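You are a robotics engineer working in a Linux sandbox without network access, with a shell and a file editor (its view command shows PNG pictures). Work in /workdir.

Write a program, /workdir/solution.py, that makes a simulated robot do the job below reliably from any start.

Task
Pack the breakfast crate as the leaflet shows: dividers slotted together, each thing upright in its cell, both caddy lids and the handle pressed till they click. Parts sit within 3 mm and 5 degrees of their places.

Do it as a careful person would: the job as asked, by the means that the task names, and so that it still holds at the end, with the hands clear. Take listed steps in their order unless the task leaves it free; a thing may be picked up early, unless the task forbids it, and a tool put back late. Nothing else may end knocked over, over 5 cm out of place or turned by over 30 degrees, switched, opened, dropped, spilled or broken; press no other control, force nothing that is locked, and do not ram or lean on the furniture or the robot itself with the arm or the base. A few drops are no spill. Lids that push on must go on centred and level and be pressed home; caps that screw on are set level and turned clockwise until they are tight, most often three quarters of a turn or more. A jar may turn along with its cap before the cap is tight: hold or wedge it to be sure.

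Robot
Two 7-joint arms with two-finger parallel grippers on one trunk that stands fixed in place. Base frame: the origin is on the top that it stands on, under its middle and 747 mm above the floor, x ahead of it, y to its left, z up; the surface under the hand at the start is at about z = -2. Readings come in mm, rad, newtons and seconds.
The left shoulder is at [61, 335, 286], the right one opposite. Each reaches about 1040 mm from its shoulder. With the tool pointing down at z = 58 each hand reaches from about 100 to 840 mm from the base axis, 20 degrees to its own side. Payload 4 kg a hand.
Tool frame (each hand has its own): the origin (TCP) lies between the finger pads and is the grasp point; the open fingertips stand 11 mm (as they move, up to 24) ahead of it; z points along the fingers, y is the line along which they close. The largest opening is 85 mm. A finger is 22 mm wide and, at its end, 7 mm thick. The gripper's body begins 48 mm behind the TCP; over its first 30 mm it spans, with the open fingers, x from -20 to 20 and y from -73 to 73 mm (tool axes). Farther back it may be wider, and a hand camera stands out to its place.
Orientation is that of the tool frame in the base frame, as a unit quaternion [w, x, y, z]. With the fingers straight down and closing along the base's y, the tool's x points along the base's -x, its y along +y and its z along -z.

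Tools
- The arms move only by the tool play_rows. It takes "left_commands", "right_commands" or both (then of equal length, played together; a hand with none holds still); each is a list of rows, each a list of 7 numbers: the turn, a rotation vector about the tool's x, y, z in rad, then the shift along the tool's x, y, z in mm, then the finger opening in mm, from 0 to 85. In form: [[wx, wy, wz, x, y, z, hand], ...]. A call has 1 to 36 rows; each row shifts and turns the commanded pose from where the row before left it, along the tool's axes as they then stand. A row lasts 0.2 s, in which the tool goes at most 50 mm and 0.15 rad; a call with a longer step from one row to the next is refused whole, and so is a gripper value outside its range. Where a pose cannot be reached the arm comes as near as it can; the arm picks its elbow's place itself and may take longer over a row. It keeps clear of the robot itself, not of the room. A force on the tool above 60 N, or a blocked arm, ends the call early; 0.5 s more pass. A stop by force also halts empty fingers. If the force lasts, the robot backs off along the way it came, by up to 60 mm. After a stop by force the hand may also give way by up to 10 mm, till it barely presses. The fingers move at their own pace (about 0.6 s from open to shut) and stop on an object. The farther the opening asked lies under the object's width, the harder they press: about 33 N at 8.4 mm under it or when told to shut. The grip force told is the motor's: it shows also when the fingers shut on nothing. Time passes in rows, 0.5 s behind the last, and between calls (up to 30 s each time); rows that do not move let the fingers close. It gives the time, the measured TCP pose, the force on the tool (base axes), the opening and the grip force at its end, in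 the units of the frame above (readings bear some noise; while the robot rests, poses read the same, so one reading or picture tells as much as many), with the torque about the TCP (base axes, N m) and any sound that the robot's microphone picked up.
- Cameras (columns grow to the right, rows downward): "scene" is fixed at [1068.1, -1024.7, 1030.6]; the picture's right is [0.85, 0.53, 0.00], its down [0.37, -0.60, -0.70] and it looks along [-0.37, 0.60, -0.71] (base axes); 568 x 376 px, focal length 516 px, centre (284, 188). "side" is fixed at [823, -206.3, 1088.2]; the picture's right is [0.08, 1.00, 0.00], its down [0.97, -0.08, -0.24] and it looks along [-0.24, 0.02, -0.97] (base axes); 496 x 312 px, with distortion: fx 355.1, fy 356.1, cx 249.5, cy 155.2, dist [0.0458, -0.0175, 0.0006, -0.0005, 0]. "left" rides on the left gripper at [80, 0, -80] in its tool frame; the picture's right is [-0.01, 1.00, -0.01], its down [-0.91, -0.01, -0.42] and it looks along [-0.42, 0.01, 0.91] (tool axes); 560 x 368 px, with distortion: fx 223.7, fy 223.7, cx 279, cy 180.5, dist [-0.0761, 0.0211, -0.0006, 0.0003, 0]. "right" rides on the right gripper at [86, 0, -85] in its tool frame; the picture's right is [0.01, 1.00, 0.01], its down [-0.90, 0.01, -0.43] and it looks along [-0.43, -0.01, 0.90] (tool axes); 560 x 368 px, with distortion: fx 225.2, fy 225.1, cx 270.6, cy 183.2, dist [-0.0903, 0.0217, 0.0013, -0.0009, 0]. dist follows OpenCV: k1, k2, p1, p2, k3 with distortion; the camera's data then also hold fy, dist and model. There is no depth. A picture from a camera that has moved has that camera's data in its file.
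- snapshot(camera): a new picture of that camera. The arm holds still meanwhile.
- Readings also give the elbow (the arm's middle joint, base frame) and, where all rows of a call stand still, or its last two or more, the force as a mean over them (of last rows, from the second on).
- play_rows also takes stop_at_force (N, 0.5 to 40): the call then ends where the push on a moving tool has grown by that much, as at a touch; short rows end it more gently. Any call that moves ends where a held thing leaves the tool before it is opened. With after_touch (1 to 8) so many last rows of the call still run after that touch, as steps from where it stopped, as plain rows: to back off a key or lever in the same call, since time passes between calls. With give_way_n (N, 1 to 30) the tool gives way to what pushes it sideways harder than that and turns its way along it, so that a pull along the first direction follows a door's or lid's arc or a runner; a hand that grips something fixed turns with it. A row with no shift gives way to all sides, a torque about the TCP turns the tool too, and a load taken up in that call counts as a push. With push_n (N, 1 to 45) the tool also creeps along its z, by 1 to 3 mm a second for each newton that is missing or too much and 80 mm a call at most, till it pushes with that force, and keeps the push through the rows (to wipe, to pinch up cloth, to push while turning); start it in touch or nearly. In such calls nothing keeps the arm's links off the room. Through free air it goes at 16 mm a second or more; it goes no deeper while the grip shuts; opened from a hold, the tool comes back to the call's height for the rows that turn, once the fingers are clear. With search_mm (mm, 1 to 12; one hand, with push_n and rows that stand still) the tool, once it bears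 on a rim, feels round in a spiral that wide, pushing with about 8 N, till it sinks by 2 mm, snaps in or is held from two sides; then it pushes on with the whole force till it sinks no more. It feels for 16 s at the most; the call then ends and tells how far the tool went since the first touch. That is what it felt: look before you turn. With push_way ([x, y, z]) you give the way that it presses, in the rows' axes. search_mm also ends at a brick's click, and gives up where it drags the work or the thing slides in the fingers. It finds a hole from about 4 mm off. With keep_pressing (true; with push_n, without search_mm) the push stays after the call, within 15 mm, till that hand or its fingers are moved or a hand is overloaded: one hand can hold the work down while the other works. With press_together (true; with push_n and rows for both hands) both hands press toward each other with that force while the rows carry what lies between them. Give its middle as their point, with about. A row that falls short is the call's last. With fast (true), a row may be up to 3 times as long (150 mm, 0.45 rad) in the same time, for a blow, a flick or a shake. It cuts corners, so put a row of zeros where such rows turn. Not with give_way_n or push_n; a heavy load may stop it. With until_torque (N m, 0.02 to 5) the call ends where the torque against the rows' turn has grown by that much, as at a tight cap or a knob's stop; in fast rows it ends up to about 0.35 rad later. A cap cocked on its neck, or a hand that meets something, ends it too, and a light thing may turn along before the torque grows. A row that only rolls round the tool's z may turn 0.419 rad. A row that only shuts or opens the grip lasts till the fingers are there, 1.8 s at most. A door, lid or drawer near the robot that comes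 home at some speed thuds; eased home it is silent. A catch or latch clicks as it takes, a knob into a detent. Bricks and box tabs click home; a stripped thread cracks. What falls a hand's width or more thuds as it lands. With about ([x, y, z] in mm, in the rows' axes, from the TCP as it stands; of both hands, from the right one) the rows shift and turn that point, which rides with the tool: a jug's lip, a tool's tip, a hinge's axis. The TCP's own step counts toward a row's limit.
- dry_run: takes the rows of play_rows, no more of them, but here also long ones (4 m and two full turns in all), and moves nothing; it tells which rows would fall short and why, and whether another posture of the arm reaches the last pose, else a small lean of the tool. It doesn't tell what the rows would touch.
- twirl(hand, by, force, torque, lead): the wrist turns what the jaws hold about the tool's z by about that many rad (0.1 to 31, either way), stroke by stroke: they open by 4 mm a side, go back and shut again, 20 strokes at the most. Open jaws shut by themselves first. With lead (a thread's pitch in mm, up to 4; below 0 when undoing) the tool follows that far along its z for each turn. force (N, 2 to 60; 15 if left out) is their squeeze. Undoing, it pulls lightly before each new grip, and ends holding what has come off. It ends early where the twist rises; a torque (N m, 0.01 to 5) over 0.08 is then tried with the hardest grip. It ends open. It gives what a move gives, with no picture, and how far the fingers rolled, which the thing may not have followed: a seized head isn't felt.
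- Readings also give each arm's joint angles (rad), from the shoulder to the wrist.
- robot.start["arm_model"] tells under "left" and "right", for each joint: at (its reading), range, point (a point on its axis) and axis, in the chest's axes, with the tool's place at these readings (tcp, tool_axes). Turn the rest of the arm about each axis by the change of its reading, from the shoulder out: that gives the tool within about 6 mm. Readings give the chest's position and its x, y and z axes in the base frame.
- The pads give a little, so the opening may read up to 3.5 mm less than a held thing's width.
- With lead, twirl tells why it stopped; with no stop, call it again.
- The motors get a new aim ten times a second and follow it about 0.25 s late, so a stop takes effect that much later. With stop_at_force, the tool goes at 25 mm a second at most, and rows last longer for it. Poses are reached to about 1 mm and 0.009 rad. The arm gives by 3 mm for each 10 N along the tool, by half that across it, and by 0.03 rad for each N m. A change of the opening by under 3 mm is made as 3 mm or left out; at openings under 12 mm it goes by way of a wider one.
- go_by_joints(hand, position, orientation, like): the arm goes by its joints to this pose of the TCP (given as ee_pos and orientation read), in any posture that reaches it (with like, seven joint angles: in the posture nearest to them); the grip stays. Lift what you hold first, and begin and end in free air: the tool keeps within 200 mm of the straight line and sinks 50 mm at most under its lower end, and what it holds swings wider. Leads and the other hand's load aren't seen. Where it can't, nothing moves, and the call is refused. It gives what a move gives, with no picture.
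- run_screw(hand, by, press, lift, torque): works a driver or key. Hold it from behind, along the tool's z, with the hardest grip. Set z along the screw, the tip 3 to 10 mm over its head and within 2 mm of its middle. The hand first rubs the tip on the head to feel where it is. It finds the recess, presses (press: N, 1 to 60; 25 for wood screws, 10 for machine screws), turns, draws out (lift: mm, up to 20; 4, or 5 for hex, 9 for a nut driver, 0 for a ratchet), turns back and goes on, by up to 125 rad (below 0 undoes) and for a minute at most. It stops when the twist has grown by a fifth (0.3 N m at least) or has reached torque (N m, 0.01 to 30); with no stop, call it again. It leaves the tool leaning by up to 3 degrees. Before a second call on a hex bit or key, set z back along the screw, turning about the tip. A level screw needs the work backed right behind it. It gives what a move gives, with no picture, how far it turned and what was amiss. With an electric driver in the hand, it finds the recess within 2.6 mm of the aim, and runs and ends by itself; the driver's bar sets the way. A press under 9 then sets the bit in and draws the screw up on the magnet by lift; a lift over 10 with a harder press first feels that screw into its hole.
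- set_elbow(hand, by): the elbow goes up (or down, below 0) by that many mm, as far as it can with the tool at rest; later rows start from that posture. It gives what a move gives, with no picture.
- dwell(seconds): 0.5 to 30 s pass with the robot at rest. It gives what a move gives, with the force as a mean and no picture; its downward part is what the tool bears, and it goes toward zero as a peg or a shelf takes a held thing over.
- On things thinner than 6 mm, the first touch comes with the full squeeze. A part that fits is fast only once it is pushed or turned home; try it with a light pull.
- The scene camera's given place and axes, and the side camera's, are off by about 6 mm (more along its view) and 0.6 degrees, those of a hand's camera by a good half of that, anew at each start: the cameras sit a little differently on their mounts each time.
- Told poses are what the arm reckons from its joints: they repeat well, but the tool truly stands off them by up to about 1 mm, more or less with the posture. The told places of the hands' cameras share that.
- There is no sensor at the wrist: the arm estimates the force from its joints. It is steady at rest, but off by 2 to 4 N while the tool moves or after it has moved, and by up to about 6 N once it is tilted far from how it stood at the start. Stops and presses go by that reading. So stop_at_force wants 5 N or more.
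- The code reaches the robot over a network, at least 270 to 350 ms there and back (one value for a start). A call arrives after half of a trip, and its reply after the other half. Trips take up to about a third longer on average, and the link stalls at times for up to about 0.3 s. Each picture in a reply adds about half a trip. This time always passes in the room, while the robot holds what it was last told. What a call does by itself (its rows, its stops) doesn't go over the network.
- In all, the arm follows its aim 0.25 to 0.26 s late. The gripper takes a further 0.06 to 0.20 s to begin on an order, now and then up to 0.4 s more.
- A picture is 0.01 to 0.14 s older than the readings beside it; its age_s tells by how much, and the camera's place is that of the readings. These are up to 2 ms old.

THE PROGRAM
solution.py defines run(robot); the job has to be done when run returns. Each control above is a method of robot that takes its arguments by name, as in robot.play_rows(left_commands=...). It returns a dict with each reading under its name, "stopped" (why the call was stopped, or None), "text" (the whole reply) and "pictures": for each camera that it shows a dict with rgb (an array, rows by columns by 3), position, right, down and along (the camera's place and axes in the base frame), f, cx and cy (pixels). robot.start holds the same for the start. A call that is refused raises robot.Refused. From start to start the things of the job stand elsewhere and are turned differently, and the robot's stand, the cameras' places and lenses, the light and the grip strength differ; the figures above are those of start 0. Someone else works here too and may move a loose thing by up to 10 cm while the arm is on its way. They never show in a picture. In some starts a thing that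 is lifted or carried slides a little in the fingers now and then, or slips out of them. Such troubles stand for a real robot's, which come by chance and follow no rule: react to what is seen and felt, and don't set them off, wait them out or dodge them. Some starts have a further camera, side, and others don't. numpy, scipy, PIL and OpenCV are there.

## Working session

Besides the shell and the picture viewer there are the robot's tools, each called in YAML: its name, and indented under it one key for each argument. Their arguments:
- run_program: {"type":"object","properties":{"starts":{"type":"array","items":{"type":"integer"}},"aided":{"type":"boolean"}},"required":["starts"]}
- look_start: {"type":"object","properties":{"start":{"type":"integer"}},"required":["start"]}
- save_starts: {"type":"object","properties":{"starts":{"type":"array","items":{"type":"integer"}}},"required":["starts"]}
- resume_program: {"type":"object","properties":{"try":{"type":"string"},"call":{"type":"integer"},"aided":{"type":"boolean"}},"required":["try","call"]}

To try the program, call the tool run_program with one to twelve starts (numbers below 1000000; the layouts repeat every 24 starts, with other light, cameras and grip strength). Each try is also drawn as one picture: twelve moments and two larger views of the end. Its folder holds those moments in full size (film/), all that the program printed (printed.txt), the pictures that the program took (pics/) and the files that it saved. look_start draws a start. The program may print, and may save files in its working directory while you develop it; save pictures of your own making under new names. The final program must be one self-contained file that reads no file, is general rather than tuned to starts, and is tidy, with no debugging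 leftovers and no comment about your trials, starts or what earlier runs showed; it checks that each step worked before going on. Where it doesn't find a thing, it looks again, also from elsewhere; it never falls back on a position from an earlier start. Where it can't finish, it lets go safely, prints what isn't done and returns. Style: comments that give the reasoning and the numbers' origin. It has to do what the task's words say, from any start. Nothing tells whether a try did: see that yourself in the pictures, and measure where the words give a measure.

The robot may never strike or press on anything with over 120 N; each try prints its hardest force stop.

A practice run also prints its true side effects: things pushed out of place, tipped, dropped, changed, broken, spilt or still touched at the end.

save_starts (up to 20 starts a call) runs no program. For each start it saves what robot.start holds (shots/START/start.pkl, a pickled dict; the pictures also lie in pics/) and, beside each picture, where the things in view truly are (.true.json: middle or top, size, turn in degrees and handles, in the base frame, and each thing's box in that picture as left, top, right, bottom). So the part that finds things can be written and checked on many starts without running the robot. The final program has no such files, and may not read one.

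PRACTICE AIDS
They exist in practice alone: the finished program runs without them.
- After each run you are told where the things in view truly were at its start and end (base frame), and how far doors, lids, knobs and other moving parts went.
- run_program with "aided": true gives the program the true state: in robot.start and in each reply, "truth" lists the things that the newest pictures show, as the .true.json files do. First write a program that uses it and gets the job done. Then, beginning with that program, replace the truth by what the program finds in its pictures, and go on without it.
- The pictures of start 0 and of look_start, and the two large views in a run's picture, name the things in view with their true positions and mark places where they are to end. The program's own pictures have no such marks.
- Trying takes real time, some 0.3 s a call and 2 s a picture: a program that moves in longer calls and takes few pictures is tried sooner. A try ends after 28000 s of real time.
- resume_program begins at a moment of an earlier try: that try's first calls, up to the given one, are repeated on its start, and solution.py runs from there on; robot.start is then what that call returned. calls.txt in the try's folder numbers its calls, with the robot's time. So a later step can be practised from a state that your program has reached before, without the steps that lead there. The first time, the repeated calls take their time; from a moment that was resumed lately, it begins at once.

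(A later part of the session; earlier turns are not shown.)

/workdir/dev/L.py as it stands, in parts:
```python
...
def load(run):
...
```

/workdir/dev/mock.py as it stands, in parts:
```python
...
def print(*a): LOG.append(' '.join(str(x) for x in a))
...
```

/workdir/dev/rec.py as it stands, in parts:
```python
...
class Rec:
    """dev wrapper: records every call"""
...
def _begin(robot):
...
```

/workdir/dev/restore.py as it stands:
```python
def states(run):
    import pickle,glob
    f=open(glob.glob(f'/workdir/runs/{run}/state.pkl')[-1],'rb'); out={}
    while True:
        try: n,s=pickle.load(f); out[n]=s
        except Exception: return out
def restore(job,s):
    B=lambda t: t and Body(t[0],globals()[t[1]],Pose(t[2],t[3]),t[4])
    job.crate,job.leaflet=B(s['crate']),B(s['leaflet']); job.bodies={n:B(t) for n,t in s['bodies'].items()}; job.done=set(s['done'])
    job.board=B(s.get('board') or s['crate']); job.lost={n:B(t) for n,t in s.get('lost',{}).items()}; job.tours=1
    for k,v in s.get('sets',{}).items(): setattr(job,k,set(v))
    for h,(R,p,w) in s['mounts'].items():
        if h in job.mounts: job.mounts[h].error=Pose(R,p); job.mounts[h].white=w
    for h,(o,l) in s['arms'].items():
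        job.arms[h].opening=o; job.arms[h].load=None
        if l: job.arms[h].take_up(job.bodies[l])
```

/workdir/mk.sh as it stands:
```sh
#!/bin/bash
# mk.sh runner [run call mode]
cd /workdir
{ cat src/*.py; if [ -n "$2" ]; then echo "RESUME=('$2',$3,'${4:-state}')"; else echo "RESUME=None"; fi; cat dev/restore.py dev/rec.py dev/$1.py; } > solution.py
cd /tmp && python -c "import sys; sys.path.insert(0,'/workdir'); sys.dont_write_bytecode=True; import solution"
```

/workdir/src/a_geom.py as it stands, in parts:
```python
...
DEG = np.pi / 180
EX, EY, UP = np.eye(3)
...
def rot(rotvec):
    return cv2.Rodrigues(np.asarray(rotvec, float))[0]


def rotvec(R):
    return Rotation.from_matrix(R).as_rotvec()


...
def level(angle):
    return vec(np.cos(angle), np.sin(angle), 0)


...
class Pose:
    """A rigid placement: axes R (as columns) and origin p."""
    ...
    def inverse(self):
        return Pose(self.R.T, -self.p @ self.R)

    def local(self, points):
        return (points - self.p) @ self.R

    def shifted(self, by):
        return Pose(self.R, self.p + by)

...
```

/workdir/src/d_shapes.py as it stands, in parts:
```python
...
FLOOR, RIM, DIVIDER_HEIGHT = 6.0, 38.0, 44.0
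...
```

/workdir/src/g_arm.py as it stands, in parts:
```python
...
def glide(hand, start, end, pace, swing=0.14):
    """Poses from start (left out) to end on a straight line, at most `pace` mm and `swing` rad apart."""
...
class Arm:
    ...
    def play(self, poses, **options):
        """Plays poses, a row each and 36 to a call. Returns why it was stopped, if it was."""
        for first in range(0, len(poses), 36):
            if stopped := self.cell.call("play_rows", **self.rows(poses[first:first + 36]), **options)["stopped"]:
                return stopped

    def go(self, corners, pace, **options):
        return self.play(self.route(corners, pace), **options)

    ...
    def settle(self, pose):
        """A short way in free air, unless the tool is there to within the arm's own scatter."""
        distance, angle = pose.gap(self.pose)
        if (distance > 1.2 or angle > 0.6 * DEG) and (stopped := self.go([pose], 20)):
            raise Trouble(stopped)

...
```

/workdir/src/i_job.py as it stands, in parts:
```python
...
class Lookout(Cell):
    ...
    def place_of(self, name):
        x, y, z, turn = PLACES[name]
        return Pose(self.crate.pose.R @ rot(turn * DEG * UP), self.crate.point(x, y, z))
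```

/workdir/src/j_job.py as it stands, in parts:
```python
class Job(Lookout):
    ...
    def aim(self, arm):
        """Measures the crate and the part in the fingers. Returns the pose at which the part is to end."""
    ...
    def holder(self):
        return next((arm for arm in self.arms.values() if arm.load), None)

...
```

```bash
cd /workdir && head -20 runs/033_start135/log.txt | cut -c1-170; grep -n "" runs/025_start135/log.txt | sed -n '1,70p' | cut -c1-170
```

```text
152     anchor left [ 0.1 -0.2  0. ] [ 0.4 -0.4  0. ] [0.98 0.87]
152     load [-0.  -0.   0.2] 0.1 [[0.83, 39.0], [0.66, 69.0]]  0.83
156       # stopped in row 18 (left hand): touch
156 TRY E [-0.391 -0.105  0.007  0.005] [25]
159     anchor left [-0.4 -1.2  0. ] [-0.2 -1.5  0. ] [0.95 0.9 ]
159     load [-0.4  0.  -1.1] 5.0 [[0.83, 40.0], [0.69, 64.0]]  0.84
164 TRY E [-0.985 -0.003 -0.003  0.001] [2]
167     anchor left [1.7 1.6 0. ] [2.1 1.4 0. ] [0.95 0.86]
167     load [ 0.2 -0.  -0.1] -0.4 [[0.91, 40.0], [0.7, 67.0]]  0.83
172 TRY E [-0.965  0.145  0.001  0.011] [2]
175     anchor left [-0.4 -1.   0. ] [ 0.3 -1.4  0. ] [0.96 0.85]
175     load [-0.2 -0.  -0.2] -0.0 [[0.88, 40.0], [0.68, 67.0]]  0.83
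180 TRY E [ 0.19   0.306 -0.007  0.014] [3]
183     anchor left [1.1 1.4 0. ] [1.5 1.3 0. ] [0.96 0.85]
183     load [ 1.2 -0.   0.6] -0.5 [[0.82, 42.0], [0.7, 67.0]]  0.9
188 TRY E [-1.149  0.661 -0.001 -0.006] [2]
191     anchor left [-0.6 -0.5  0. ] [-0.3 -0.8  0. ] [0.96 0.85]
191     load [-0.3  0.  -0. ] -0.0 [[0.84, 42.0], [0.73, 69.0]]  0.87
196 TRY E [-0.394 -0.403  0.002 -0.001] [3]
199     anchor left [0.1 2.  0. ] [0.4 1.8 0. ] [0.96 0.87]
1:60 {'milk': ([-158.0, -409.0], 89), 'berry juice': ([-146.0, -159.0], 54)}
2:60 long divider 1 81.5
3:60   pick long divider 1 left -3.4 room 4.1 8 [ 0.  0. 46.] [696. 289.  46.] [ 0. -0. -1.]
4:63     look [ 2.  -1.1 -0. ] [ 0.92 96.  ] 0.76
5:67     grip 4.0 4.1 [ 0.2 -0.1  0.4] [-1.4 -2.   2.2]
6:74     anchor left [0.9 0.3 0. ] [-0.5  0.3  0. ] [0.96 0.91]
7:74     load [-1.9 -0.   1.5] -0.5 [[0.92, 34.0], [0.86, 88.0]]  0.84
8:76     threaded [ 2.  -0.3 28.8] [-0.2 -3.7  2.6]
9:77     down [ 2.7 -0.5 -1. ] [-0.7  0.8  8.1]
10:84     anchor left [0.5 1.7 0. ] [-1.   2.1  0. ] [0.96 0.92]
11:84     packed long divider 1 [ 0.  -0.5  0. ] 0.0 [[0.88, 95.0], [0.57, 93.0]] 0.63
12:84 long divider 2 146.1
13:84   merit -99 {'handle': -2.5}
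14:84   pick handle left -2.5 room 40.0 45 [ -5.   0. 135.] [722. 385. 132.] [ 0.21 -0.12 -0.97]
15:87     look [ 0.7 -0.3 -0. ] [ 0.96 87.  ] 0.86
16:91     grip 17.6 17.9 [-0.2 -0.1  0.7] [-1.6 -0.6  1.5]
17:92   set down handle [-67. 445. 125.]
18:95       # stopped in row 15 (left hand): touch
19:95     down [ 0.7 -0.3  2.1] [-1.6  0.4  0.1]
20:98     aside 0.6
21:99   pick long divider 2 left -1.1 room 20.3 16 [ 0.  0. 46.] [715. 319.  45.] [ 0.02 -0.01 -1.  ]
22:103     look [-0.6  0.6 -0. ] [  0.88 101.  ] 0.68
23:107     grip 4.0 4.1 [-0.3  0.3 -0.3] [ 0.4 -0.3  2.9]
24:114     anchor left [-0.2 -0.3  0. ] [-1.7  0.1  0. ] [0.96 0.87]
25:114     load [ 1.  -0.   0.5] -2.0 [[0.91, 36.0], [0.66, 87.0]]  0.83
26:116     threaded [ 1.1 -0.1 29.2] [-2.7 -3.   3.7]
27:117       # stopped in row 7 (left hand): touch
28:117     down [-0.1 -0.1 18.2] [-1.1 -4.2  3.1]
29:119       # stopped in row 4 (left hand): touch
30:119     down [ 1.6  0.1 18.1] [-2.5 -4.4  2. ]
31:121       # stopped in row 4 (left hand): touch
32:121     down [ 1.9 -0.  18.1] [-0.5 -3.4  0.9]
33:124     anchor left [0.1 2.9 0. ] [-1.4  2.9  0. ] [0.97 0.88]
34:124     load [-1.2 -0.   0. ] 5.7 [[0.81, 34.0], [0.81, 85.0]] slid 1.68
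35:126     threaded [ 2.3 -0.  27.3] [-0.5 -2.4  2.1]
36:127     down [ 2.5  0.4 -1.6] [-1.   0.2  5.9]
37:134     anchor left [0.  1.7 0. ] [-1.3  1.9  0. ] [0.97 0.9 ]
38:134     packed long divider 2 [-0.   0.6  0. ] 0.0 [[0.83, 95.0], [0.69, 94.0]] 0.69
39:134 short divider 1 235.1
40:134   pick short divider 2 left -0.2 room 13.2 16 [ 0.  0. 46.] [635. 200.  46.] [ 0. -0. -1.]
41:137     look [0.1 0.2 0. ] [ 0.92 86.  ] 0.74
42:142     grip 4.0 4.1 [ 0.5  0.  -0.3] [-0.1  0.3  2.5]
43:150     anchor left [-0.4  0.3  0. ] [-0.1  0.2  0. ] [0.97 0.87]
44:150     load [-0.5  0.   1.3] -1.9 [[0.88, 39.0], [0.67, 68.0]]  0.83
45:152     threaded [ 2.9  0.6 30.9] [-0.7 -2.4  3.7]
46:153       # stopped in row 5 (left hand): touch
47:153     down [ 2.9  0.6 24.5] [-1.6 -1.6  2.1]
48:155       # stopped in row 6 (left hand): touch
49:155     down [ 1.2 -0.2 13.5] [ 0.3 -2.5  2.8]
50:157       # stopped in row 3 (left hand): touch
51:157     down [ 1.4  0.1 12.7] [-3.8 -1.3  1.6]
52:160     anchor left [ 6.  -1.3  0. ] [ 7.4 -1.   0. ] [0.14 0.15]
53:174 short divider 1: the crate isn't where it was
54:174 short divider 1 312.3
55:180     anchor left [-1.9 -2.7  0. ] [-3.  -2.5  0. ] [0.17 0.08]
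56:194 short divider 1: the crate isn't where it was
57:194 short divider 1 351.1
58:200     anchor left [-2.6 -3.4  0. ] [ 1.  -1.8  0. ] [0.12 0.1 ]
59:214 short divider 1: the crate isn't where it was
60:214 short divider 2 388.0
61:214   set down short divider 1 [124.  83.  47.]
62:221       # stopped in row 6 (left hand): touch
63:221     down [ 2.3  3.3 32.1] [ 0.6  0.  -3.3]
64:223   pick short divider 2 left -0.2 room 19.8 16 [ 0.  0. 46.] [688. 267.  46.] [ 0. -0. -1.]
65:227     look [-0.5  0.4  0. ] [ 0.93 86.  ] 0.73
66:231     grip 4.0 4.1 [0.1 0.1 0.2] [ 0.4 -1.   2.3]
67:238     anchor left [-3.3  0.4  0. ] [-2.6  6.1  0. ] [0.04 0.14]
68:252 short divider 2: the crate isn't where it was
69:252 short divider 2 454.9
70:258     anchor left [-0.5  0.2  0. ] [-1.7  1.7  0. ] [0.48 0.47]
```

```bash
cd /workdir && cat > dev/run5.py <<'EOF'
def run(robot):
    robot=Rec(robot)
    try:
        job=_begin(robot); arm=self=job.holder(); body=arm.load; job.task=body.name
        rng=np.random.default_rng(4)
        e=np.clip(rng.normal(size=4),-2,2)*(0.6,0.6,0.25*DEG,0.4*DEG)
        seat=job.aim(arm)
        seat=seat*Pose(rot((0,e[3],e[2])),(e[0],e[1],0))
        hold=arm.hold
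        pose=seat*hold.inverse()
        arm.settle(pose.shifted(40*UP))
        def tool(along, height, dip):
            tilt = rot(dip / self.load.shape.half * EY)
            return seat * Pose(tilt, (along, 0, (RIM - FLOOR + height) * self.load.scale)) * hold.inverse()
        self.go([tool(-2.2, 7, 4.5)], 3)
        start, k = self.pose, 0
        for corner, sway in (((-2.2, 3, 4.5), (0, 0)), ((-2.2, 0, 4.5), (0, 1)), ((2.2, 0, 4.5), (0, 2)),
                             ((2.6, -3, 0), (0, 1)), ((1.7, -8, 0), (2, 2))):
            poses=[]
            for p in glide(self.hand, start, tool(*corner), 0.5):
                poses.append(p.shifted(seat.R @ ((*sway, 0) * level(k * np.pi / 2)))); k+=1
            start = tool(*corner)
            self.play(poses+[start], stop_at_force=12)
            print('STAGE',corner,seat.R.T@arm.force, start.local(arm.pose.p).round(1))
            job.aim(arm)
            print('  at',seat.local(body.pose.p).round(1),(rotvec(seat.R.T@body.pose.R)/DEG).round(1), 'crate', seat.local(job.place_of(body.name).p).round(1))
    except Exception: print(_tb.format_exc()); _print('error',_tb.format_exc()[-40:])
EOF
./mk.sh run5 025_start135 150 state; grep -n "LONG\b\|SHORT\b\|RIM\b" src/d_shapes.py | head -20
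```

```text
131:FLOOR, RIM, DIVIDER_HEIGHT = 6.0, 38.0, 44.0
144:        solids += [Solids.box((s * inner_x, s * outer_x), (-outer_y, outer_y), (0, RIM)),
145:                   Solids.box((-outer_x, outer_x), (s * inner_y, s * outer_y), (0, RIM))]
146:        lines += [((s * inner_x, y - 20, RIM), (s * inner_x, y + 20, RIM), s * EX) for y in (-90, -30, 30, 90)]
147:        lines += [((x - 20, s * inner_y, RIM), (x + 20, s * inner_y, RIM), s * EY) for x in (-60, 0, 60)]
148:        lines += [((s * outer_x, -outer_y, RIM), (s * outer_x, outer_y, RIM), -EX * (s > 0)),
149:                  ((-outer_x, s * outer_y, RIM), (outer_x, s * outer_y, RIM), -s * EY)]
150:    return Shape(solids, lines, height=RIM)
204:LONG, SHORT = divider_shape(118, (-60, 0, 60), DIVIDER_HEIGHT), divider_shape(88, (-30, 30), 0)
```

resume_program:
  try: "runs/025_start135"
  call: 150

```text
start 135: the program ran to its end; ended at 292 s after 19 calls; force stops 0; side effects: bc short0 is still touched; picture: runs/034_start135/film.png
truly, at the start (base frame, mm): long divider middle [695.0, 288.0, 23.0], turned -34.0 degrees; long divider middle [715.0, 318.0, 23.0], turned -34.0 degrees; short divider middle [635.0, 200.0, 23.0], turned -34.0 degrees; short divider middle [655.0, 229.0, 23.0], turned -34.0 degrees; short divider middle [687.0, 266.0, 23.0], turned -32.0 degrees; milk bottle middle [92.0, -150.0, 13.0], turned -127.0 degrees; orange juice bottle middle [273.0, -226.0, 59.0], turned -19.0 degrees; berry juice bottle middle [253.0, 44.0, 40.0], turned -106.0 degrees; water bottle middle [351.0, -162.0, 59.0], turned -78.0 degrees; tea caddy middle [406.0, -317.0, 40.0], turned -93.0 degrees; muesli tube middle [282.0, -170.0, 47.0], turned 63.0 degrees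; biscuit tube middle [292.0, -87.0, 47.0], turned 173.0 degrees; coffee caddy middle [433.0, -123.0, 40.0], turned -86.0 degrees; jam jar middle [312.0, -289.0, 34.0], turned 142.0 degrees; salt shaker middle [385.0, -213.0, 37.0], turned 177.0 degrees; pepper shaker middle [477.0, -231.0, 37.0], turned 107.0 degrees
truly, at the end (base frame, mm): long divider middle [481.0, 84.0, 29.0], turned 56.0 degrees; long divider middle [531.0, 50.0, 29.0], turned 56.0 degrees; short divider middle [470.0, 16.0, 55.0], turned -34.0 degrees; short divider middle [655.0, 229.0, 23.0], turned -34.0 degrees; short divider middle [687.0, 266.0, 23.0], turned -32.0 degrees; milk bottle middle [92.0, -150.0, 13.0], turned -127.0 degrees; orange juice bottle middle [273.0, -226.0, 59.0], turned -19.0 degrees; berry juice bottle middle [253.0, 44.0, 40.0], turned -106.0 degrees; water bottle middle [351.0, -162.0, 59.0], turned -78.0 degrees; tea caddy middle [407.0, -317.0, 40.0], turned -93.0 degrees; muesli tube middle [282.0, -170.0, 47.0], turned 63.0 degrees; biscuit tube middle [292.0, -87.0, 47.0], turned 173.0 degrees; coffee caddy middle [433.0, -123.0, 40.0], turned -86.0 degrees; jam jar middle [312.0, -289.0, 34.0], turned 142.0 degrees; salt shaker middle [385.0, -213.0, 37.0], turned 177.0 degrees; pepper shaker middle [477.0, -230.0, 37.0], turned 107.0 degrees
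```

```bash
cd /workdir && cat runs/034_start135/log.txt | cut -c1-170
```

```text
152     anchor left [ 0.1 -0.2  0. ] [ 0.3 -0.3  0. ] [0.97 0.87]
152     load [0.3 0.  0.2] 0.0 [[0.85, 39.0], [0.63, 68.0]]  0.82
155 STAGE (-2.2, 3, 4.5) [ 0.19755569 -1.19093585  1.40094381] [ 0.2 -0.4  0.6]
157     anchor left [-0.1 -0.1  0. ] [ 0.3 -0.1  0. ] [0.97 0.86]
157     load [0.7 0.  1.1] -0.6 [[0.87, 40.0], [0.63, 64.0]]  0.84
157   at [-1.7  0.4 34.4] [0.  3.6 0.3] crate [0.3 0.  0. ]
158 STAGE (-2.2, 0, 4.5) [ 0.36900379 -1.79970913  1.40174293] [ 0.   0.6 -1.2]
160     anchor left [0.1 0.  0. ] [0.3 0.1 0. ] [0.97 0.86]
160     load [-0.5  0.  -1.1] 1.0 [[0.82, 39.0], [0.67, 63.0]]  0.86
160   at [-1.6 -0.6 34.2] [ 0.   2.5 -0.2] crate [0.4 0.  0. ]
161 STAGE (2.2, 0, 4.5) [-1.90171914 -2.01266054  0.99129304] [-0.9 -0.2  0.9]
163     anchor left [ 1.1 -0.3  0. ] [ 1.5 -0.4  0. ] [0.96 0.88]
163     load [0.3 0.  0.3] -0.3 [[0.88, 39.0], [0.69, 62.0]]  0.83
163   at [ 2.   0.2 31.8] [-0.1  2.8 -0. ] crate [ 1.9 -0.3  0. ]
164 STAGE (2.6, -3, 0) [ 0.78089554 -0.79785777  0.50361208] [ 0.8  0.2 -0.1]
166     anchor left [ 0.8 -0.1  0. ] [ 1.1 -0.2  0. ] [0.97 0.88]
166     load [0.2 0.  0.6] -0.5 [[0.83, 39.0], [0.62, 62.0]]  0.88
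166   at [ 4.  -0.4 29.2] [-0.2  0.4 -0. ] crate [ 2.9 -0.4  0. ]
167 STAGE (1.7, -8, 0) [ 1.06947685 -1.93266753  0.10495476] [-0.3 -0.1  0. ]
169     anchor left [-0.2  0.5  0. ] [0.1 0.3 0. ] [0.96 0.87]
169     load [-0.6 -0.  -1.7] 1.3 [[0.85, 38.0], [0.71, 57.0]]  0.84
169   at [ 2.2  0.3 25.5] [ 0.2 -0.9  0.1] crate [2.6 0.  0. ]
```

```bash
cd /workdir && ./mk.sh run1
```

```text
(no output)
```

run_program:
  starts: [145,146,147,148,149,150,151,152,153,154]

```text
start 145: the program ran to its end; ended at 1227 s after 737 calls; force stops 0; side effects: none; picture: runs/035_start145/film.png
truly, at the start (base frame, mm): long divider middle [507.0, 281.0, 22.0], turned 2.0 degrees; long divider middle [530.0, 303.0, 22.0], turned 4.0 degrees; short divider middle [540.0, 166.0, 22.0], turned 4.0 degrees; short divider middle [541.0, 212.0, 22.0], turned 3.0 degrees; short divider middle [535.0, 249.0, 22.0], turned 2.0 degrees; milk bottle middle [340.0, -390.0, 12.0], turned 95.0 degrees; orange juice bottle middle [542.0, -409.0, 56.0], turned -104.0 degrees; berry juice bottle middle [435.0, -197.0, 56.0], turned 21.0 degrees; water bottle middle [465.0, -461.0, 48.0], turned -93.0 degrees; tea caddy middle [644.0, -435.0, 30.0], turned 53.0 degrees; muesli tube middle [667.0, 8.0, 45.0], turned 158.0 degrees; biscuit tube middle [477.0, -269.0, 45.0], turned -112.0 degrees; coffee caddy middle [402.0, -297.0, 30.0], turned 110.0 degrees; jam jar middle [537.0, -263.0, 32.0], turned 103.0 degrees; salt shaker middle [639.0, -258.0, 36.0], turned 112.0 degrees; pepper shaker middle [721.0, -388.0, 36.0], turned -49.0 degrees
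truly, at the end (base frame, mm): long divider middle [548.0, -21.0, 28.0], turned -85.0 degrees; long divider middle [488.0, -26.0, 28.0], turned -85.0 degrees; short divider middle [513.0, 36.0, 28.0], turned 5.0 degrees; short divider middle [518.0, -23.0, 28.0], turned 4.0 degrees; short divider middle [522.0, -83.0, 28.0], turned 5.0 degrees; milk bottle middle [466.0, -117.0, 62.0], turned -56.0 degrees; orange juice bottle middle [462.0, -59.0, 62.0], turned -120.0 degrees; berry juice bottle middle [456.0, 1.0, 62.0], turned -24.0 degrees; water bottle middle [451.0, 60.0, 62.0], turned -108.0 degrees; tea caddy middle [526.0, -113.0, 44.0], turned 37.0 degrees; muesli tube middle [521.0, -52.0, 51.0], turned -87.0 degrees; biscuit tube middle [515.0, 7.0, 51.0], turned -167.0 degrees; coffee caddy middle [510.0, 66.0, 44.0], turned 65.0 degrees; jam jar middle [584.0, -106.0, 38.0], turned 59.0 degrees; salt shaker middle [580.0, -49.0, 41.0], turned 67.0 degrees; pepper shaker middle [575.0, 12.0, 41.0], turned -85.0 degrees
undone []

start 146: the program ran to its end; ended at 1150 s after 739 calls; force stops 0; side effects: none; picture: runs/035_start146/film.png
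truly, at the start (base frame, mm): long divider middle [600.0, 228.0, 24.0], turned -12.0 degrees; long divider middle [627.0, 241.0, 24.0], turned -13.0 degrees; short divider middle [580.0, 128.0, 24.0], turned -12.0 degrees; short divider middle [586.0, 162.0, 24.0], turned -12.0 degrees; short divider middle [593.0, 195.0, 24.0], turned -12.0 degrees; milk bottle middle [455.0, -307.0, 58.0], turned 149.0 degrees; orange juice bottle middle [598.0, -499.0, 50.0], turned -169.0 degrees; berry juice bottle middle [338.0, -177.0, 50.0], turned 180.0 degrees; water bottle middle [403.0, -449.0, 50.0], turned 64.0 degrees; tea caddy middle [452.0, -213.0, 40.0], turned -3.0 degrees; muesli tube middle [370.0, -270.0, 47.0], turned -123.0 degrees; biscuit tube middle [631.0, -193.0, 47.0], turned -115.0 degrees; coffee caddy middle [518.0, -314.0, 40.0], turned 172.0 degrees; jam jar middle [480.0, -478.0, 26.0], turned -36.0 degrees; salt shaker middle [349.0, -338.0, 38.0], turned 174.0 degrees; pepper shaker middle [565.0, -256.0, 38.0], turned 26.0 degrees
truly, at the end (base frame, mm): long divider middle [485.0, -38.0, 30.0], turned -102.0 degrees; long divider middle [542.0, -50.0, 30.0], turned -102.0 degrees; short divider middle [526.0, 13.0, 30.0], turned -12.0 degrees; short divider middle [501.0, -102.0, 30.0], turned -12.0 degrees; short divider middle [513.0, -44.0, 30.0], turned -12.0 degrees; milk bottle middle [437.0, -118.0, 64.0], turned 98.0 degrees; orange juice bottle middle [449.0, -60.0, 64.0], turned 159.0 degrees; berry juice bottle middle [463.0, -3.0, 64.0], turned 98.0 degrees; water bottle middle [474.0, 54.0, 64.0], turned 32.0 degrees; tea caddy middle [496.0, -130.0, 46.0], turned -59.0 degrees; muesli tube middle [508.0, -73.0, 53.0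], turned 165.0 degrees; biscuit tube middle [520.0, -16.0, 53.0], turned 173.0 degrees; coffee caddy middle [532.0, 42.0, 46.0], turned 121.0 degrees; jam jar middle [554.0, -143.0, 40.0], turned -58.0 degrees; salt shaker middle [565.0, -85.0, 44.0], turned 132.0 degrees; pepper shaker middle [579.0, -28.0, 44.0], turned -36.0 degrees
undone []

start 147: the program ran to its end; ended at 1182 s after 678 calls; force stops 0; side effects: none; picture: runs/035_start147/film.png
truly, at the start (base frame, mm): long divider middle [464.0, 420.0, 24.0], turned 13.0 degrees; long divider middle [456.0, 454.0, 24.0], turned 13.0 degrees; short divider middle [488.0, 316.0, 24.0], turned 13.0 degrees; short divider middle [480.0, 350.0, 24.0], turned 13.0 degrees; short divider middle [472.0, 385.0, 24.0], turned 13.0 degrees; milk bottle middle [461.0, -239.0, 60.0], turned 158.0 degrees; orange juice bottle middle [557.0, -273.0, 60.0], turned -56.0 degrees; berry juice bottle middle [610.0, -153.0, 60.0], turned -55.0 degrees; water bottle middle [710.0, -101.0, 60.0], turned 140.0 degrees; tea caddy middle [625.0, -69.0, 41.0], turned -31.0 degrees; muesli tube middle [493.0, -329.0, 40.0], turned -49.0 degrees; biscuit tube middle [570.0, -206.0, 48.0], turned -155.0 degrees; coffee caddy middle [534.0, -124.0, 41.0], turned 63.0 degrees; jam jar middle [722.0, -163.0, 35.0], turned -5.0 degrees; salt shaker middle [424.0, -176.0, 30.0], turned 178.0 degrees; pepper shaker middle [717.0, -301.0, 13.0], turned -172.0 degrees
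truly, at the end (base frame, mm): long divider middle [466.0, 110.0, 30.0], turned -76.0 degrees; long divider middle [526.0, 125.0, 30.0], turned -76.0 degrees; short divider middle [510.0, 58.0, 30.0], turned 14.0 degrees; short divider middle [481.0, 178.0, 30.0], turned 14.0 degrees; short divider middle [496.0, 118.0, 30.0], turned 14.0 degrees; milk bottle middle [458.0, 13.0, 66.0], turned 122.0 degrees; orange juice bottle middle [444.0, 73.0, 66.0], turned -82.0 degrees; berry juice bottle middle [429.0, 133.0, 66.0], turned -91.0 degrees; water bottle middle [415.0, 192.0, 66.0], turned 104.0 degrees; tea caddy middle [517.0, 28.0, 47.0], turned -86.0 degrees; muesli tube middle [503.0, 88.0, 54.0], turned -75.0 degrees; biscuit tube middle [488.0, 147.0, 54.0], turned 169.0 degrees; coffee caddy middle [474.0, 207.0, 47.0], turned 17.0 degrees; jam jar middle [577.0, 43.0, 41.0], turned -31.0 degrees; salt shaker middle [562.0, 102.0, 45.0], turned 131.0 degrees; pepper shaker middle [548.0, 162.0, 45.0], turned 34.0 degrees
undone []

start 148: the program ran to its end; ended at 1146 s after 684 calls; force stops 0; side effects: none; picture: runs/035_start148/film.png
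truly, at the start (base frame, mm): long divider middle [511.0, 410.0, 31.0], turned 6.0 degrees; long divider middle [500.0, 462.0, 31.0], turned 0.0 degrees; short divider middle [516.0, 286.0, 31.0], turned -2.0 degrees; short divider middle [518.0, 340.0, 31.0], turned 6.0 degrees; short divider middle [515.0, 375.0, 31.0], turned 6.0 degrees; milk bottle middle [427.0, -100.0, 67.0], turned 146.0 degrees; orange juice bottle middle [501.0, -74.0, 67.0], turned -157.0 degrees; berry juice bottle middle [345.0, -13.0, 32.0], turned 142.0 degrees; water bottle middle [487.0, -326.0, 58.0], turned 175.0 degrees; tea caddy middle [454.0, -153.0, 48.0], turned 2.0 degrees; muesli tube middle [613.0, -264.0, 56.0], turned 72.0 degrees; biscuit tube middle [712.0, -225.0, 56.0], turned 137.0 degrees; coffee caddy middle [530.0, -214.0, 48.0], turned 158.0 degrees; jam jar middle [700.0, 1.0, 42.0], turned 108.0 degrees; salt shaker middle [453.0, -235.0, 46.0], turned 155.0 degrees; pepper shaker middle [690.0, -136.0, 46.0], turned -175.0 degrees
truly, at the end (base frame, mm): long divider middle [476.0, 106.0, 37.0], turned -84.0 degrees; long divider middle [537.0, 113.0, 37.0], turned -84.0 degrees; short divider middle [500.0, 171.0, 37.0], turned 6.0 degrees; short divider middle [513.0, 48.0, 37.0], turned 6.0 degrees; short divider middle [506.0, 109.0, 37.0], turned 7.0 degrees; milk bottle middle [456.0, 12.0, 73.0], turned 82.0 degrees; orange juice bottle middle [450.0, 74.0, 73.0], turned 138.0 degrees; berry juice bottle middle [442.0, 133.0, 73.0], turned -32.0 degrees; water bottle middle [436.0, 194.0, 73.0], turned 171.0 degrees; tea caddy middle [517.0, 18.0, 54.0], turned -59.0 degrees; muesli tube middle [510.0, 79.0, 61.0], turned 39.0 degrees;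 biscuit tube middle [504.0, 141.0, 61.0], turned 94.0 degrees; coffee caddy middle [496.0, 201.0, 54.0], turned 124.0 degrees; jam jar middle [579.0, 25.0, 48.0], turned -145.0 degrees; salt shaker middle [572.0, 87.0, 52.0], turned 110.0 degrees; pepper shaker middle [565.0, 147.0, 52.0], turned -178.0 degrees
undone []

start 149: the program ran to its end; ended at 1224 s after 740 calls; force stops 0; side effects: none; picture: runs/035_start149/film.png
truly, at the start (base frame, mm): long divider middle [745.0, 268.0, 23.0], turned -42.0 degrees; long divider middle [767.0, 293.0, 23.0], turned -42.0 degrees; short divider middle [677.0, 207.0, 23.0], turned -43.0 degrees; short divider middle [699.0, 217.0, 23.0], turned -42.0 degrees; short divider middle [722.0, 243.0, 23.0], turned -42.0 degrees; milk bottle middle [245.0, -138.0, 57.0], turned 145.0 degrees; orange juice bottle middle [381.0, -165.0, 57.0], turned 123.0 degrees; berry juice bottle middle [603.0, -47.0, 57.0], turned 62.0 degrees; water bottle middle [157.0, -229.0, 14.0], turned -46.0 degrees; tea caddy middle [368.0, -112.0, 39.0], turned -178.0 degrees; muesli tube middle [450.0, -237.0, 46.0], turned -20.0 degrees; biscuit tube middle [406.0, -270.0, 46.0], turned -50.0 degrees; coffee caddy middle [534.0, -142.0, 39.0], turned -27.0 degrees; jam jar middle [378.0, -54.0, 33.0], turned 162.0 degrees; salt shaker middle [360.0, 97.0, 28.0], turned 91.0 degrees; pepper shaker middle [357.0, 3.0, 37.0], turned -147.0 degrees
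truly, at the end (base frame, mm): long divider middle [502.0, 94.0, 29.0], turned -132.0 degrees; long divider middle [546.0, 55.0, 29.0], turned -132.0 degrees; short divider middle [525.0, 75.0, 29.0], turned -42.0 degrees; short divider middle [564.0, 119.0, 29.0], turned -42.0 degrees; short divider middle [485.0, 31.0, 29.0], turned -42.0 degrees; milk bottle middle [421.0, 47.0, 63.0], turned -167.0 degrees; orange juice bottle middle [460.0, 92.0, 63.0], turned -168.0 degrees; berry juice bottle middle [501.0, 136.0, 63.0], turned 130.0 degrees; water bottle middle [538.0, 181.0, 63.0], turned 24.0 degrees; tea caddy middle [466.0, 9.0, 45.0], turned -117.0 degrees; muesli tube middle [504.0, 52.0, 52.0], turned 58.0 degrees; biscuit tube middle [544.0, 96.0, 52.0], turned 29.0 degrees; coffee caddy middle [582.0, 142.0, 45.0], turned 30.0 degrees; jam jar middle [510.0, -30.0, 39.0], turned -160.0 degrees; salt shaker middle [549.0, 14.0, 42.0], turned 100.0 degrees; pepper shaker middle [588.0, 57.0, 42.0], turned -89.0 degrees
undone ['coffee lid']

start 150: the program ran to its end; ended at 426 s after 242 calls; force stops 0; side effects: none; picture: runs/035_start150/film.png
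truly, at the start (base frame, mm): long divider middle [450.0, 360.0, 22.0], turned 15.0 degrees; long divider middle [441.0, 392.0, 22.0], turned 15.0 degrees; short divider middle [475.0, 261.0, 22.0], turned 15.0 degrees; short divider middle [467.0, 294.0, 22.0], turned 15.0 degrees; short divider middle [458.0, 327.0, 22.0], turned 15.0 degrees; milk bottle middle [456.0, -329.0, 47.0], turned -116.0 degrees; orange juice bottle middle [651.0, 28.0, 56.0], turned -21.0 degrees; berry juice bottle middle [613.0, -80.0, 56.0], turned 143.0 degrees; water bottle middle [381.0, -48.0, 47.0], turned -87.0 degrees; tea caddy middle [469.0, -101.0, 38.0], turned -128.0 degrees; muesli tube middle [422.0, -224.0, 37.0], turned 15.0 degrees; biscuit tube middle [507.0, -276.0, 45.0], turned 144.0 degrees; coffee caddy middle [627.0, -216.0, 38.0], turned -144.0 degrees; jam jar middle [719.0, -200.0, 32.0], turned 66.0 degrees; salt shaker middle [530.0, -171.0, 36.0], turned 173.0 degrees; pepper shaker middle [783.0, -288.0, 27.0], turned 108.0 degrees
truly, at the end (base frame, mm): long divider middle [459.0, 73.0, 28.0], turned -76.0 degrees; long divider middle [430.0, 427.0, 2.0], turned 14.0 degrees; short divider middle [475.0, 261.0, 22.0], turned 15.0 degrees; short divider middle [467.0, 294.0, 22.0], turned 15.0 degrees; short divider middle [458.0, 327.0, 22.0], turned 15.0 degrees; milk bottle middle [456.0, -329.0, 47.0], turned -116.0 degrees; orange juice bottle middle [650.0, 28.0, 56.0], turned -21.0 degrees; berry juice bottle middle [613.0, -80.0, 56.0], turned 143.0 degrees; water bottle middle [381.0, -48.0, 47.0], turned -87.0 degrees; tea caddy middle [469.0, -101.0, 38.0], turned -128.0 degrees; muesli tube middle [422.0, -224.0, 37.0], turned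 15.0 degrees; biscuit tube middle [507.0, -276.0, 45.0], turned 144.0 degrees; coffee caddy middle [627.0, -216.0, 38.0], turned -144.0 degrees; jam jar middle [719.0, -200.0, 32.0], turned 66.0 degrees; salt shaker middle [530.0, -171.0, 36.0], turned 173.0 degrees; pepper shaker middle [783.0, -288.0, 27.0], turned 108.0 degrees
undone ['long divider 2', 'short divider 1', 'short divider 2', 'short divider 3']

start 151: the program ran to its end; ended at 1186 s after 694 calls; force stops 0; side effects: none; picture: runs/035_start151/film.png
truly, at the start (base frame, mm): long divider middle [608.0, 254.0, 28.0], turned -10.0 degrees; long divider middle [614.0, 288.0, 28.0], turned -10.0 degrees; short divider middle [577.0, 137.0, 28.0], turned -6.0 degrees; short divider middle [600.0, 174.0, 28.0], turned -10.0 degrees; short divider middle [612.0, 203.0, 28.0], turned -8.0 degrees; milk bottle middle [653.0, -294.0, 63.0], turned 18.0 degrees; orange juice bottle middle [347.0, -404.0, 63.0], turned -144.0 degrees; berry juice bottle middle [412.0, -403.0, 63.0], turned 180.0 degrees; water bottle middle [356.0, -199.0, 54.0], turned 88.0 degrees; tea caddy middle [507.0, -424.0, 45.0], turned 108.0 degrees; muesli tube middle [287.0, -217.0, 19.0], turned 86.0 degrees; biscuit tube middle [439.0, -254.0, 52.0], turned 15.0 degrees; coffee caddy middle [543.0, -293.0, 45.0], turned -54.0 degrees; jam jar middle [703.0, -75.0, 38.0], turned 70.0 degrees; salt shaker middle [330.0, -47.0, 17.0], turned -95.0 degrees; pepper shaker middle [592.0, -446.0, 42.0], turned -41.0 degrees
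truly, at the end (base frame, mm): long divider middle [498.0, -27.0, 34.0], turned -100.0 degrees; long divider middle [557.0, -38.0, 34.0], turned -100.0 degrees; short divider middle [517.0, -92.0, 34.0], turned -10.0 degrees; short divider middle [537.0, 28.0, 34.0], turned -10.0 degrees; short divider middle [527.0, -32.0, 34.0], turned -10.0 degrees; milk bottle middle [453.0, -111.0, 69.0], turned -33.0 degrees; orange juice bottle middle [463.0, -51.0, 69.0], turned -174.0 degrees; berry juice bottle middle [474.0, 7.0, 69.0], turned 150.0 degrees; water bottle middle [484.0, 67.0, 69.0], turned 8.0 degrees; tea caddy middle [512.0, -121.0, 50.0], turned 79.0 degrees; muesli tube middle [523.0, -63.0, 58.0], turned -168.0 degrees; biscuit tube middle [533.0, -2.0, 58.0], turned -45.0 degrees; coffee caddy middle [544.0, 57.0, 50.0], turned 65.0 degrees; jam jar middle [572.0, -132.0, 44.0], turned -180.0 degrees; salt shaker middle [582.0, -73.0, 48.0], turned 99.0 degrees; pepper shaker middle [593.0, -13.0, 48.0], turned -71.0 degrees
undone []

start 152: the program ran to its end; ended at 1183 s after 726 calls; force stops 0; side effects: none; picture: runs/035_start152/film.png
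truly, at the start (base frame, mm): long divider middle [546.0, 320.0, 21.0], turned 3.0 degrees; long divider middle [544.0, 354.0, 21.0], turned 3.0 degrees; short divider middle [529.0, 211.0, 21.0], turned 19.0 degrees; short divider middle [550.0, 253.0, 21.0], turned 3.0 degrees; short divider middle [547.0, 273.0, 21.0], turned 4.0 degrees; milk bottle middle [527.0, -380.0, 46.0], turned 162.0 degrees; orange juice bottle middle [692.0, -191.0, 54.0], turned 137.0 degrees; berry juice bottle middle [374.0, -159.0, 11.0], turned -74.0 degrees; water bottle middle [477.0, -228.0, 54.0], turned 92.0 degrees; tea caddy middle [696.0, -381.0, 28.0], turned -84.0 degrees; muesli tube middle [617.0, -317.0, 44.0], turned -80.0 degrees; biscuit tube middle [610.0, -139.0, 44.0], turned 90.0 degrees; coffee caddy middle [510.0, -134.0, 37.0], turned -113.0 degrees; jam jar middle [676.0, -281.0, 31.0], turned 174.0 degrees; salt shaker middle [460.0, -286.0, 34.0], turned 132.0 degrees; pepper shaker middle [528.0, -297.0, 34.0], turned -66.0 degrees
truly, at the end (base frame, mm): long divider middle [507.0, 34.0, 26.0], turned 93.0 degrees; long divider middle [565.0, 37.0, 26.0], turned -87.0 degrees; short divider middle [539.0, -22.0, 26.0], turned 3.0 degrees; short divider middle [535.0, 36.0, 26.0], turned 3.0 degrees; short divider middle [532.0, 94.0, 26.0], turned 3.0 degrees; milk bottle middle [483.0, -54.0, 60.0], turned 125.0 degrees; orange juice bottle middle [479.0, 2.0, 60.0], turned -139.0 degrees; berry juice bottle middle [475.0, 60.0, 60.0], turned -20.0 degrees; water bottle middle [474.0, 119.0, 60.0], turned 46.0 degrees; tea caddy middle [541.0, -50.0, 42.0], turned -120.0 degrees; muesli tube middle [537.0, 8.0, 49.0], turned -117.0 degrees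; biscuit tube middle [534.0, 64.0, 49.0], turned -146.0 degrees; coffee caddy middle [532.0, 123.0, 42.0], turned -22.0 degrees; jam jar middle [599.0, -48.0, 36.0], turned 137.0 degrees; salt shaker middle [596.0, 10.0, 40.0], turned 95.0 degrees; pepper shaker middle [592.0, 69.0, 40.0], turned -94.0 degrees
undone []

start 153: the program ran to its end; ended at 1426 s after 841 calls; force stops 0; side effects: none; picture: runs/035_start153/film.png
truly, at the start (base frame, mm): long divider middle [538.0, 265.0, 25.0], turned -7.0 degrees; long divider middle [542.0, 300.0, 25.0], turned -7.0 degrees; short divider middle [515.0, 142.0, 25.0], turned -4.0 degrees; short divider middle [530.0, 197.0, 25.0], turned -7.0 degrees; short divider middle [534.0, 231.0, 25.0], turned -7.0 degrees; milk bottle middle [356.0, -491.0, 15.0], turned 172.0 degrees; orange juice bottle middle [346.0, -340.0, 59.0], turned 46.0 degrees; berry juice bottle middle [325.0, -80.0, 50.0], turned 20.0 degrees; water bottle middle [622.0, -82.0, 59.0], turned -11.0 degrees; tea caddy middle [417.0, -340.0, 41.0], turned -72.0 degrees; muesli tube middle [451.0, -186.0, 48.0], turned 171.0 degrees; biscuit tube middle [612.0, -161.0, 48.0], turned -152.0 degrees; coffee caddy middle [531.0, -191.0, 41.0], turned 100.0 degrees; jam jar middle [498.0, -417.0, 35.0], turned 61.0 degrees; salt shaker middle [600.0, -415.0, 38.0], turned 69.0 degrees; pepper shaker middle [512.0, -302.0, 38.0], turned 117.0 degrees
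truly, at the end (base frame, mm): long divider middle [444.0, -17.0, 30.0], turned -97.0 degrees; long divider middle [503.0, -24.0, 30.0], turned -97.0 degrees; short divider middle [480.0, 39.0, 30.0], turned -6.0 degrees; short divider middle [466.0, -80.0, 30.0], turned -7.0 degrees; short divider middle [473.0, -20.0, 30.0], turned -7.0 degrees; milk bottle middle [403.0, -103.0, 65.0], turned -38.0 degrees; orange juice bottle middle [410.0, -43.0, 65.0], turned 0.0 degrees; berry juice bottle middle [417.0, 16.0, 65.0], turned 104.0 degrees; water bottle middle [424.0, 75.0, 65.0], turned -88.0 degrees; tea caddy middle [460.0, -112.0, 47.0], turned -117.0 degrees; muesli tube middle [469.0, -50.0, 54.0], turned 116.0 degrees; biscuit tube middle [472.0, 10.0, 54.0], turned 155.0 degrees; coffee caddy middle [478.0, 69.0, 47.0], turned 32.0 degrees; jam jar middle [524.0, -116.0, 40.0], turned 35.0 degrees; salt shaker middle [530.0, -57.0, 44.0], turned 43.0 degrees; pepper shaker middle [537.0, 3.0, 44.0], turned 96.0 degrees
undone ['biscuits', 'tea lid', 'coffee lid']

start 154: the program ran to its end; ended at 1301 s after 709 calls; force stops 0; side effects: none; picture: runs/035_start154/film.png
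truly, at the start (base frame, mm): long divider middle [471.0, 439.0, 27.0], turned 8.0 degrees; long divider middle [466.0, 473.0, 27.0], turned 8.0 degrees; short divider middle [470.0, 325.0, 27.0], turned 13.0 degrees; short divider middle [480.0, 369.0, 27.0], turned 8.0 degrees; short divider middle [475.0, 404.0, 27.0], turned 8.0 degrees; milk bottle middle [315.0, -52.0, 45.0], turned 92.0 degrees; orange juice bottle middle [591.0, -172.0, 62.0], turned 180.0 degrees; berry juice bottle middle [299.0, 45.0, 45.0], turned 108.0 degrees; water bottle middle [622.0, 164.0, 62.0], turned -12.0 degrees; tea caddy middle [663.0, -85.0, 43.0], turned -53.0 degrees; muesli tube middle [490.0, -262.0, 51.0], turned -118.0 degrees; biscuit tube middle [537.0, -198.0, 51.0], turned 4.0 degrees; coffee caddy middle [537.0, -103.0, 43.0], turned -135.0 degrees; jam jar middle [595.0, -313.0, 17.0], turned -173.0 degrees; salt shaker middle [474.0, -37.0, 41.0], turned -25.0 degrees; pepper shaker middle [721.0, -266.0, 32.0], turned 169.0 degrees
truly, at the end (base frame, mm): long divider middle [444.0, 138.0, 33.0], turned -81.0 degrees; long divider middle [504.0, 147.0, 33.0], turned -81.0 degrees; short divider middle [464.0, 203.0, 33.0], turned 9.0 degrees; short divider middle [483.0, 83.0, 33.0], turned 9.0 degrees; short divider middle [474.0, 142.0, 33.0], turned 8.0 degrees; milk bottle middle [429.0, 43.0, 68.0], turned -53.0 degrees; orange juice bottle middle [418.0, 103.0, 68.0], turned 139.0 degrees; berry juice bottle middle [410.0, 163.0, 68.0], turned 142.0 degrees; water bottle middle [400.0, 222.0, 68.0], turned 47.0 degrees; tea caddy middle [488.0, 53.0, 49.0], turned -114.0 degrees; muesli tube middle [479.0, 112.0, 56.0], turned -169.0 degrees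; biscuit tube middle [469.0, 173.0, 56.0], turned -38.0 degrees; coffee caddy middle [460.0, 232.0, 49.0], turned -175.0 degrees; jam jar middle [547.0, 62.0, 43.0], turned -104.0 degrees; salt shaker middle [539.0, 121.0, 47.0], turned 63.0 degrees; pepper shaker middle [530.0, 183.0, 47.0], turned 178.0 degrees
undone []
```

```bash
cd /workdir && cat runs/035_start150/log.txt | cut -c1-190 | head -60
```

```text
62 {}
62 long divider 1 86.1
62   merit -77.2 {'handle': -0.4}
62   pick handle left -0.4 room 40.0 45 [  0.   0. 127.] [449. 435. 128.] [-0. -0. -1.]
65     look [ 1.6  0.4 -0. ] [  0.96 100.  ] 0.88
69     grip 16.5 16.9 [ 0.4 -0.3  0.3] [0.7 0.2 2. ]
70   set down handle [ 30. 421. 118.]
73       # stopped in row 15 (left hand): touch
73     down [0.  0.3 1.5] [0.8 0.5 0.2]
76     aside -0.2
77   pick long divider 2 left -0.4 room 11.3 16 [ 0.  0. 43.] [440. 392.  43.] [-0. -0. -1.]
81     look [1.5 0.  0. ] [ 0.96 96.  ] 0.7
85     grip 3.5 3.9 [ 0.8 -0.2 -0.3] [ 0.8  0.6 -0.8]
88       # stopped in row 4 (left hand): the held thing left the tool; the commanded pose is now the measured one
88 long divider 1: it slipped out of the fingers
88 long divider 1 145.3
103    searched long divider 1 [441. 392. 131.] -> (array([434., 406.,   3.]), 90)
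103   pick long divider 2 left -0.4 room 11.5 16 [ 0.  0. 43.] [449. 359.  44.] [-0. -0. -1.]
106     look [ 1.9  0.3 -0. ] [ 0.94 96.  ] 0.66
110     grip 3.5 3.9 [-0.6 -0.5 -0.6] [-1.  -0.2  0.2]
117     anchor left [-0.3  0.6  0. ] [0.1 0.7 0. ] [0.93 0.89]
117     load [-1.4  0.   6. ] 0.5 [[0.89, 35.0], [0.86, 86.0]]  0.84
122     threaded [ 0.9 -1.8  3.3] [0.9 1.1 1.1]
123       # stopped in row 3 (left hand): touch
123     down [ 1.  -0.8 -0.3] [0.4 0.7 0.7]
128     anchor left [-1.4 -0.8  0. ] [-1.2 -0.2  0. ] [0.92 0.85]
128     packed long divider 1 [ 0.  -0.8  1.2] 0.6 [[0.85, 95.0], [0.72, 92.0]] 0.72
128 long divider 2 244.4
128   merit -99 {'handle': -8.7}
128   pick handle left -0.4 room 40.0 45 [  0.   0. 127.] [409. 495. 120.] [ 0.  0. -1.]
131     look [ 0.9 -0.3 -0. ] [ 0.99 98.  ] 0.91
135     grip 16.5 16.9 [-0.1  0.2 -0.1] [1.8 1.3 1.2]
136   set down handle [ 29. 420. 118.]
139       # stopped in row 15 (left hand): touch
139     down [0.4 0.7 1.2] [1.5 1.1 0.8]
142     aside -0.7
143 long divider 2: no hand gets at it
143 long divider 2 272.3
143   merit -99 {'handle': -8.7}
143   pick handle left -0.4 room 40.0 45 [  0.   0. 127.] [409. 495. 120.] [ 0.  0. -1.]
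145     look [2.4 0.5 0. ] [ 0.99 96.  ] 0.9
149     grip 16.5 16.9 [ 0.7 -0.1 -0.1] [1.4 0.5 2. ]
150   set down handle [ 30. 420. 118.]
153       # stopped in row 15 (left hand): touch
153     down [-0.8 -0.5  1.2] [1.1 0.8 1.1]
156     aside -0.4
157 long divider 2: no hand gets at it
157 long divider 2 294.7
157   merit -99 {'handle': -8.7}
157   pick handle left -0.4 room 40.0 45 [  0.   0. 127.] [409. 495. 120.] [-0.01 -0.   -1.  ]
159     look [ 1.3 -0.2 -0. ] [ 0.99 99.  ] 0.9
163     grip 16.5 16.9 [ 0.4 -0.1  0.4] [1.  1.7 2.7]
164   set down handle [ 30. 421. 118.]
167       # stopped in row 15 (left hand): touch
167     down [0.7 0.6 1.2] [ 0.3  1.4 -0.4]
170     aside -0.4
171 long divider 2: no hand gets at it
171 long divider 2 317.6
171   merit -99 {'handle': -8.7}
171   pick handle left -0.4 room 40.0 45 [  0.   0. 127.] [410. 495. 120.] [ 0. -0. -1.]
```

```bash
cd /workdir && awk '/tea lid [0-9]/{p=1} /^[0-9]+ jam /{p=0} p' runs/035_start149/log.txt | cut -c1-170 | head -60
```

```text
490 tea lid 828.5
490   pick tea lid left -4.1 room 1.8 61 [-4.  1. 26.] [656.  22.  28.] [ 0.14 -0.05 -0.99]
497     look [-0.  -0.1  0. ] [ 0.89 39.  ] 0.78
501     grip 42.7 42.5 [-0.2  0.7 -0.5] [ 1.4 -0.5 -0.2]
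508     anchor left [-0. -0.  0.] [0.7 0.7 0. ] [0.93 0.89]
508     load [-1.4  0.  -0.6] 7.5 [[0.79, 25.0], [0.47, 17.0]]  0.86
508     packed tea [-0.2  1.1  0. ] 0.0 [[0.79, 49.0], [0.67, 42.0]] 0.66
510       # stopped in row 8 (left hand): touch
510     down [ 0.5 -0.6  2.6] [-0.3  1.1  3.1]
518     on top 1.5 [0.8 1.7 5.8]
519       # a touch in row 4; it went on from row 10 / heard: snap
519     press 15 [ 0.   0.1 14.8] [ 0.7  1.5 -1.5]
521     on top 0.5 [-1.1  1.5  5.4]
525     anchor left [0.4 0.  0. ] [0.8 0.6 0. ] [0.85 0.89]
525     packed tea lid [0.3 0.7 0. ] 0.0 [[0.72, 65.0], [0.7, 48.0]] 0.67
525 coffee lid 886.3
525   pick coffee lid left -4.5 room 1.4 61 [-4.  1. 26.] [732.  98.  28.] [ 0.15 -0.06 -0.99]
528     look [-0.5  0.3  0. ] [ 0.77 39.  ] 0.71
532     grip 42.7 42.5 [0.  0.4 0.5] [ 0.6  1.  -0.1]
539     anchor left [-0.2  0.1  0. ] [ 0.4 -0.   0. ] [0.96 0.89]
539     load [ 0.7  0.  -0.5] 2.2 [[0.69, 27.0], [0.88, 17.0]]  0.83
539     packed coffee [1.  0.7 0. ] 0.0 [[0.75, 47.0], [0.58, 39.0]] 0.59
541       # stopped in row 8 (left hand): touch
541     down [ 0.1 -0.1  2. ] [0.3 0.5 3.3]
549     on top 1.5 [-1.4  1.6  6.8]
550       # a touch in row 4; it went on from row 10 / heard: snap
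550     press 15 [-0.3  0.3 15.4] [ 1.   1.7 -0.4]
552     on top 0.7 [ 0.4 -0.1  3.2]
556     anchor left [0.2 0.2 0. ] [ 0.7 -0.1  0. ] [0.87 0.9 ]
556     packed coffee lid [1.  1.4 0. ] 0.0 [[0.76, 67.0], [0.67, 45.0]] 0.68
561     grip 43.2 42.5 [ 0.2 -0.1 -0.4] [-0.9 -0.1  1. ]
568     anchor left [ 0.1 -0.3  0. ] [ 0.5 -0.3  0. ] [0.88 0.91]
568     packed coffee lid [-1.3  0.7  0. ] 0.0 [[0.73, 68.0], [0.75, 46.0]] 0.69
```

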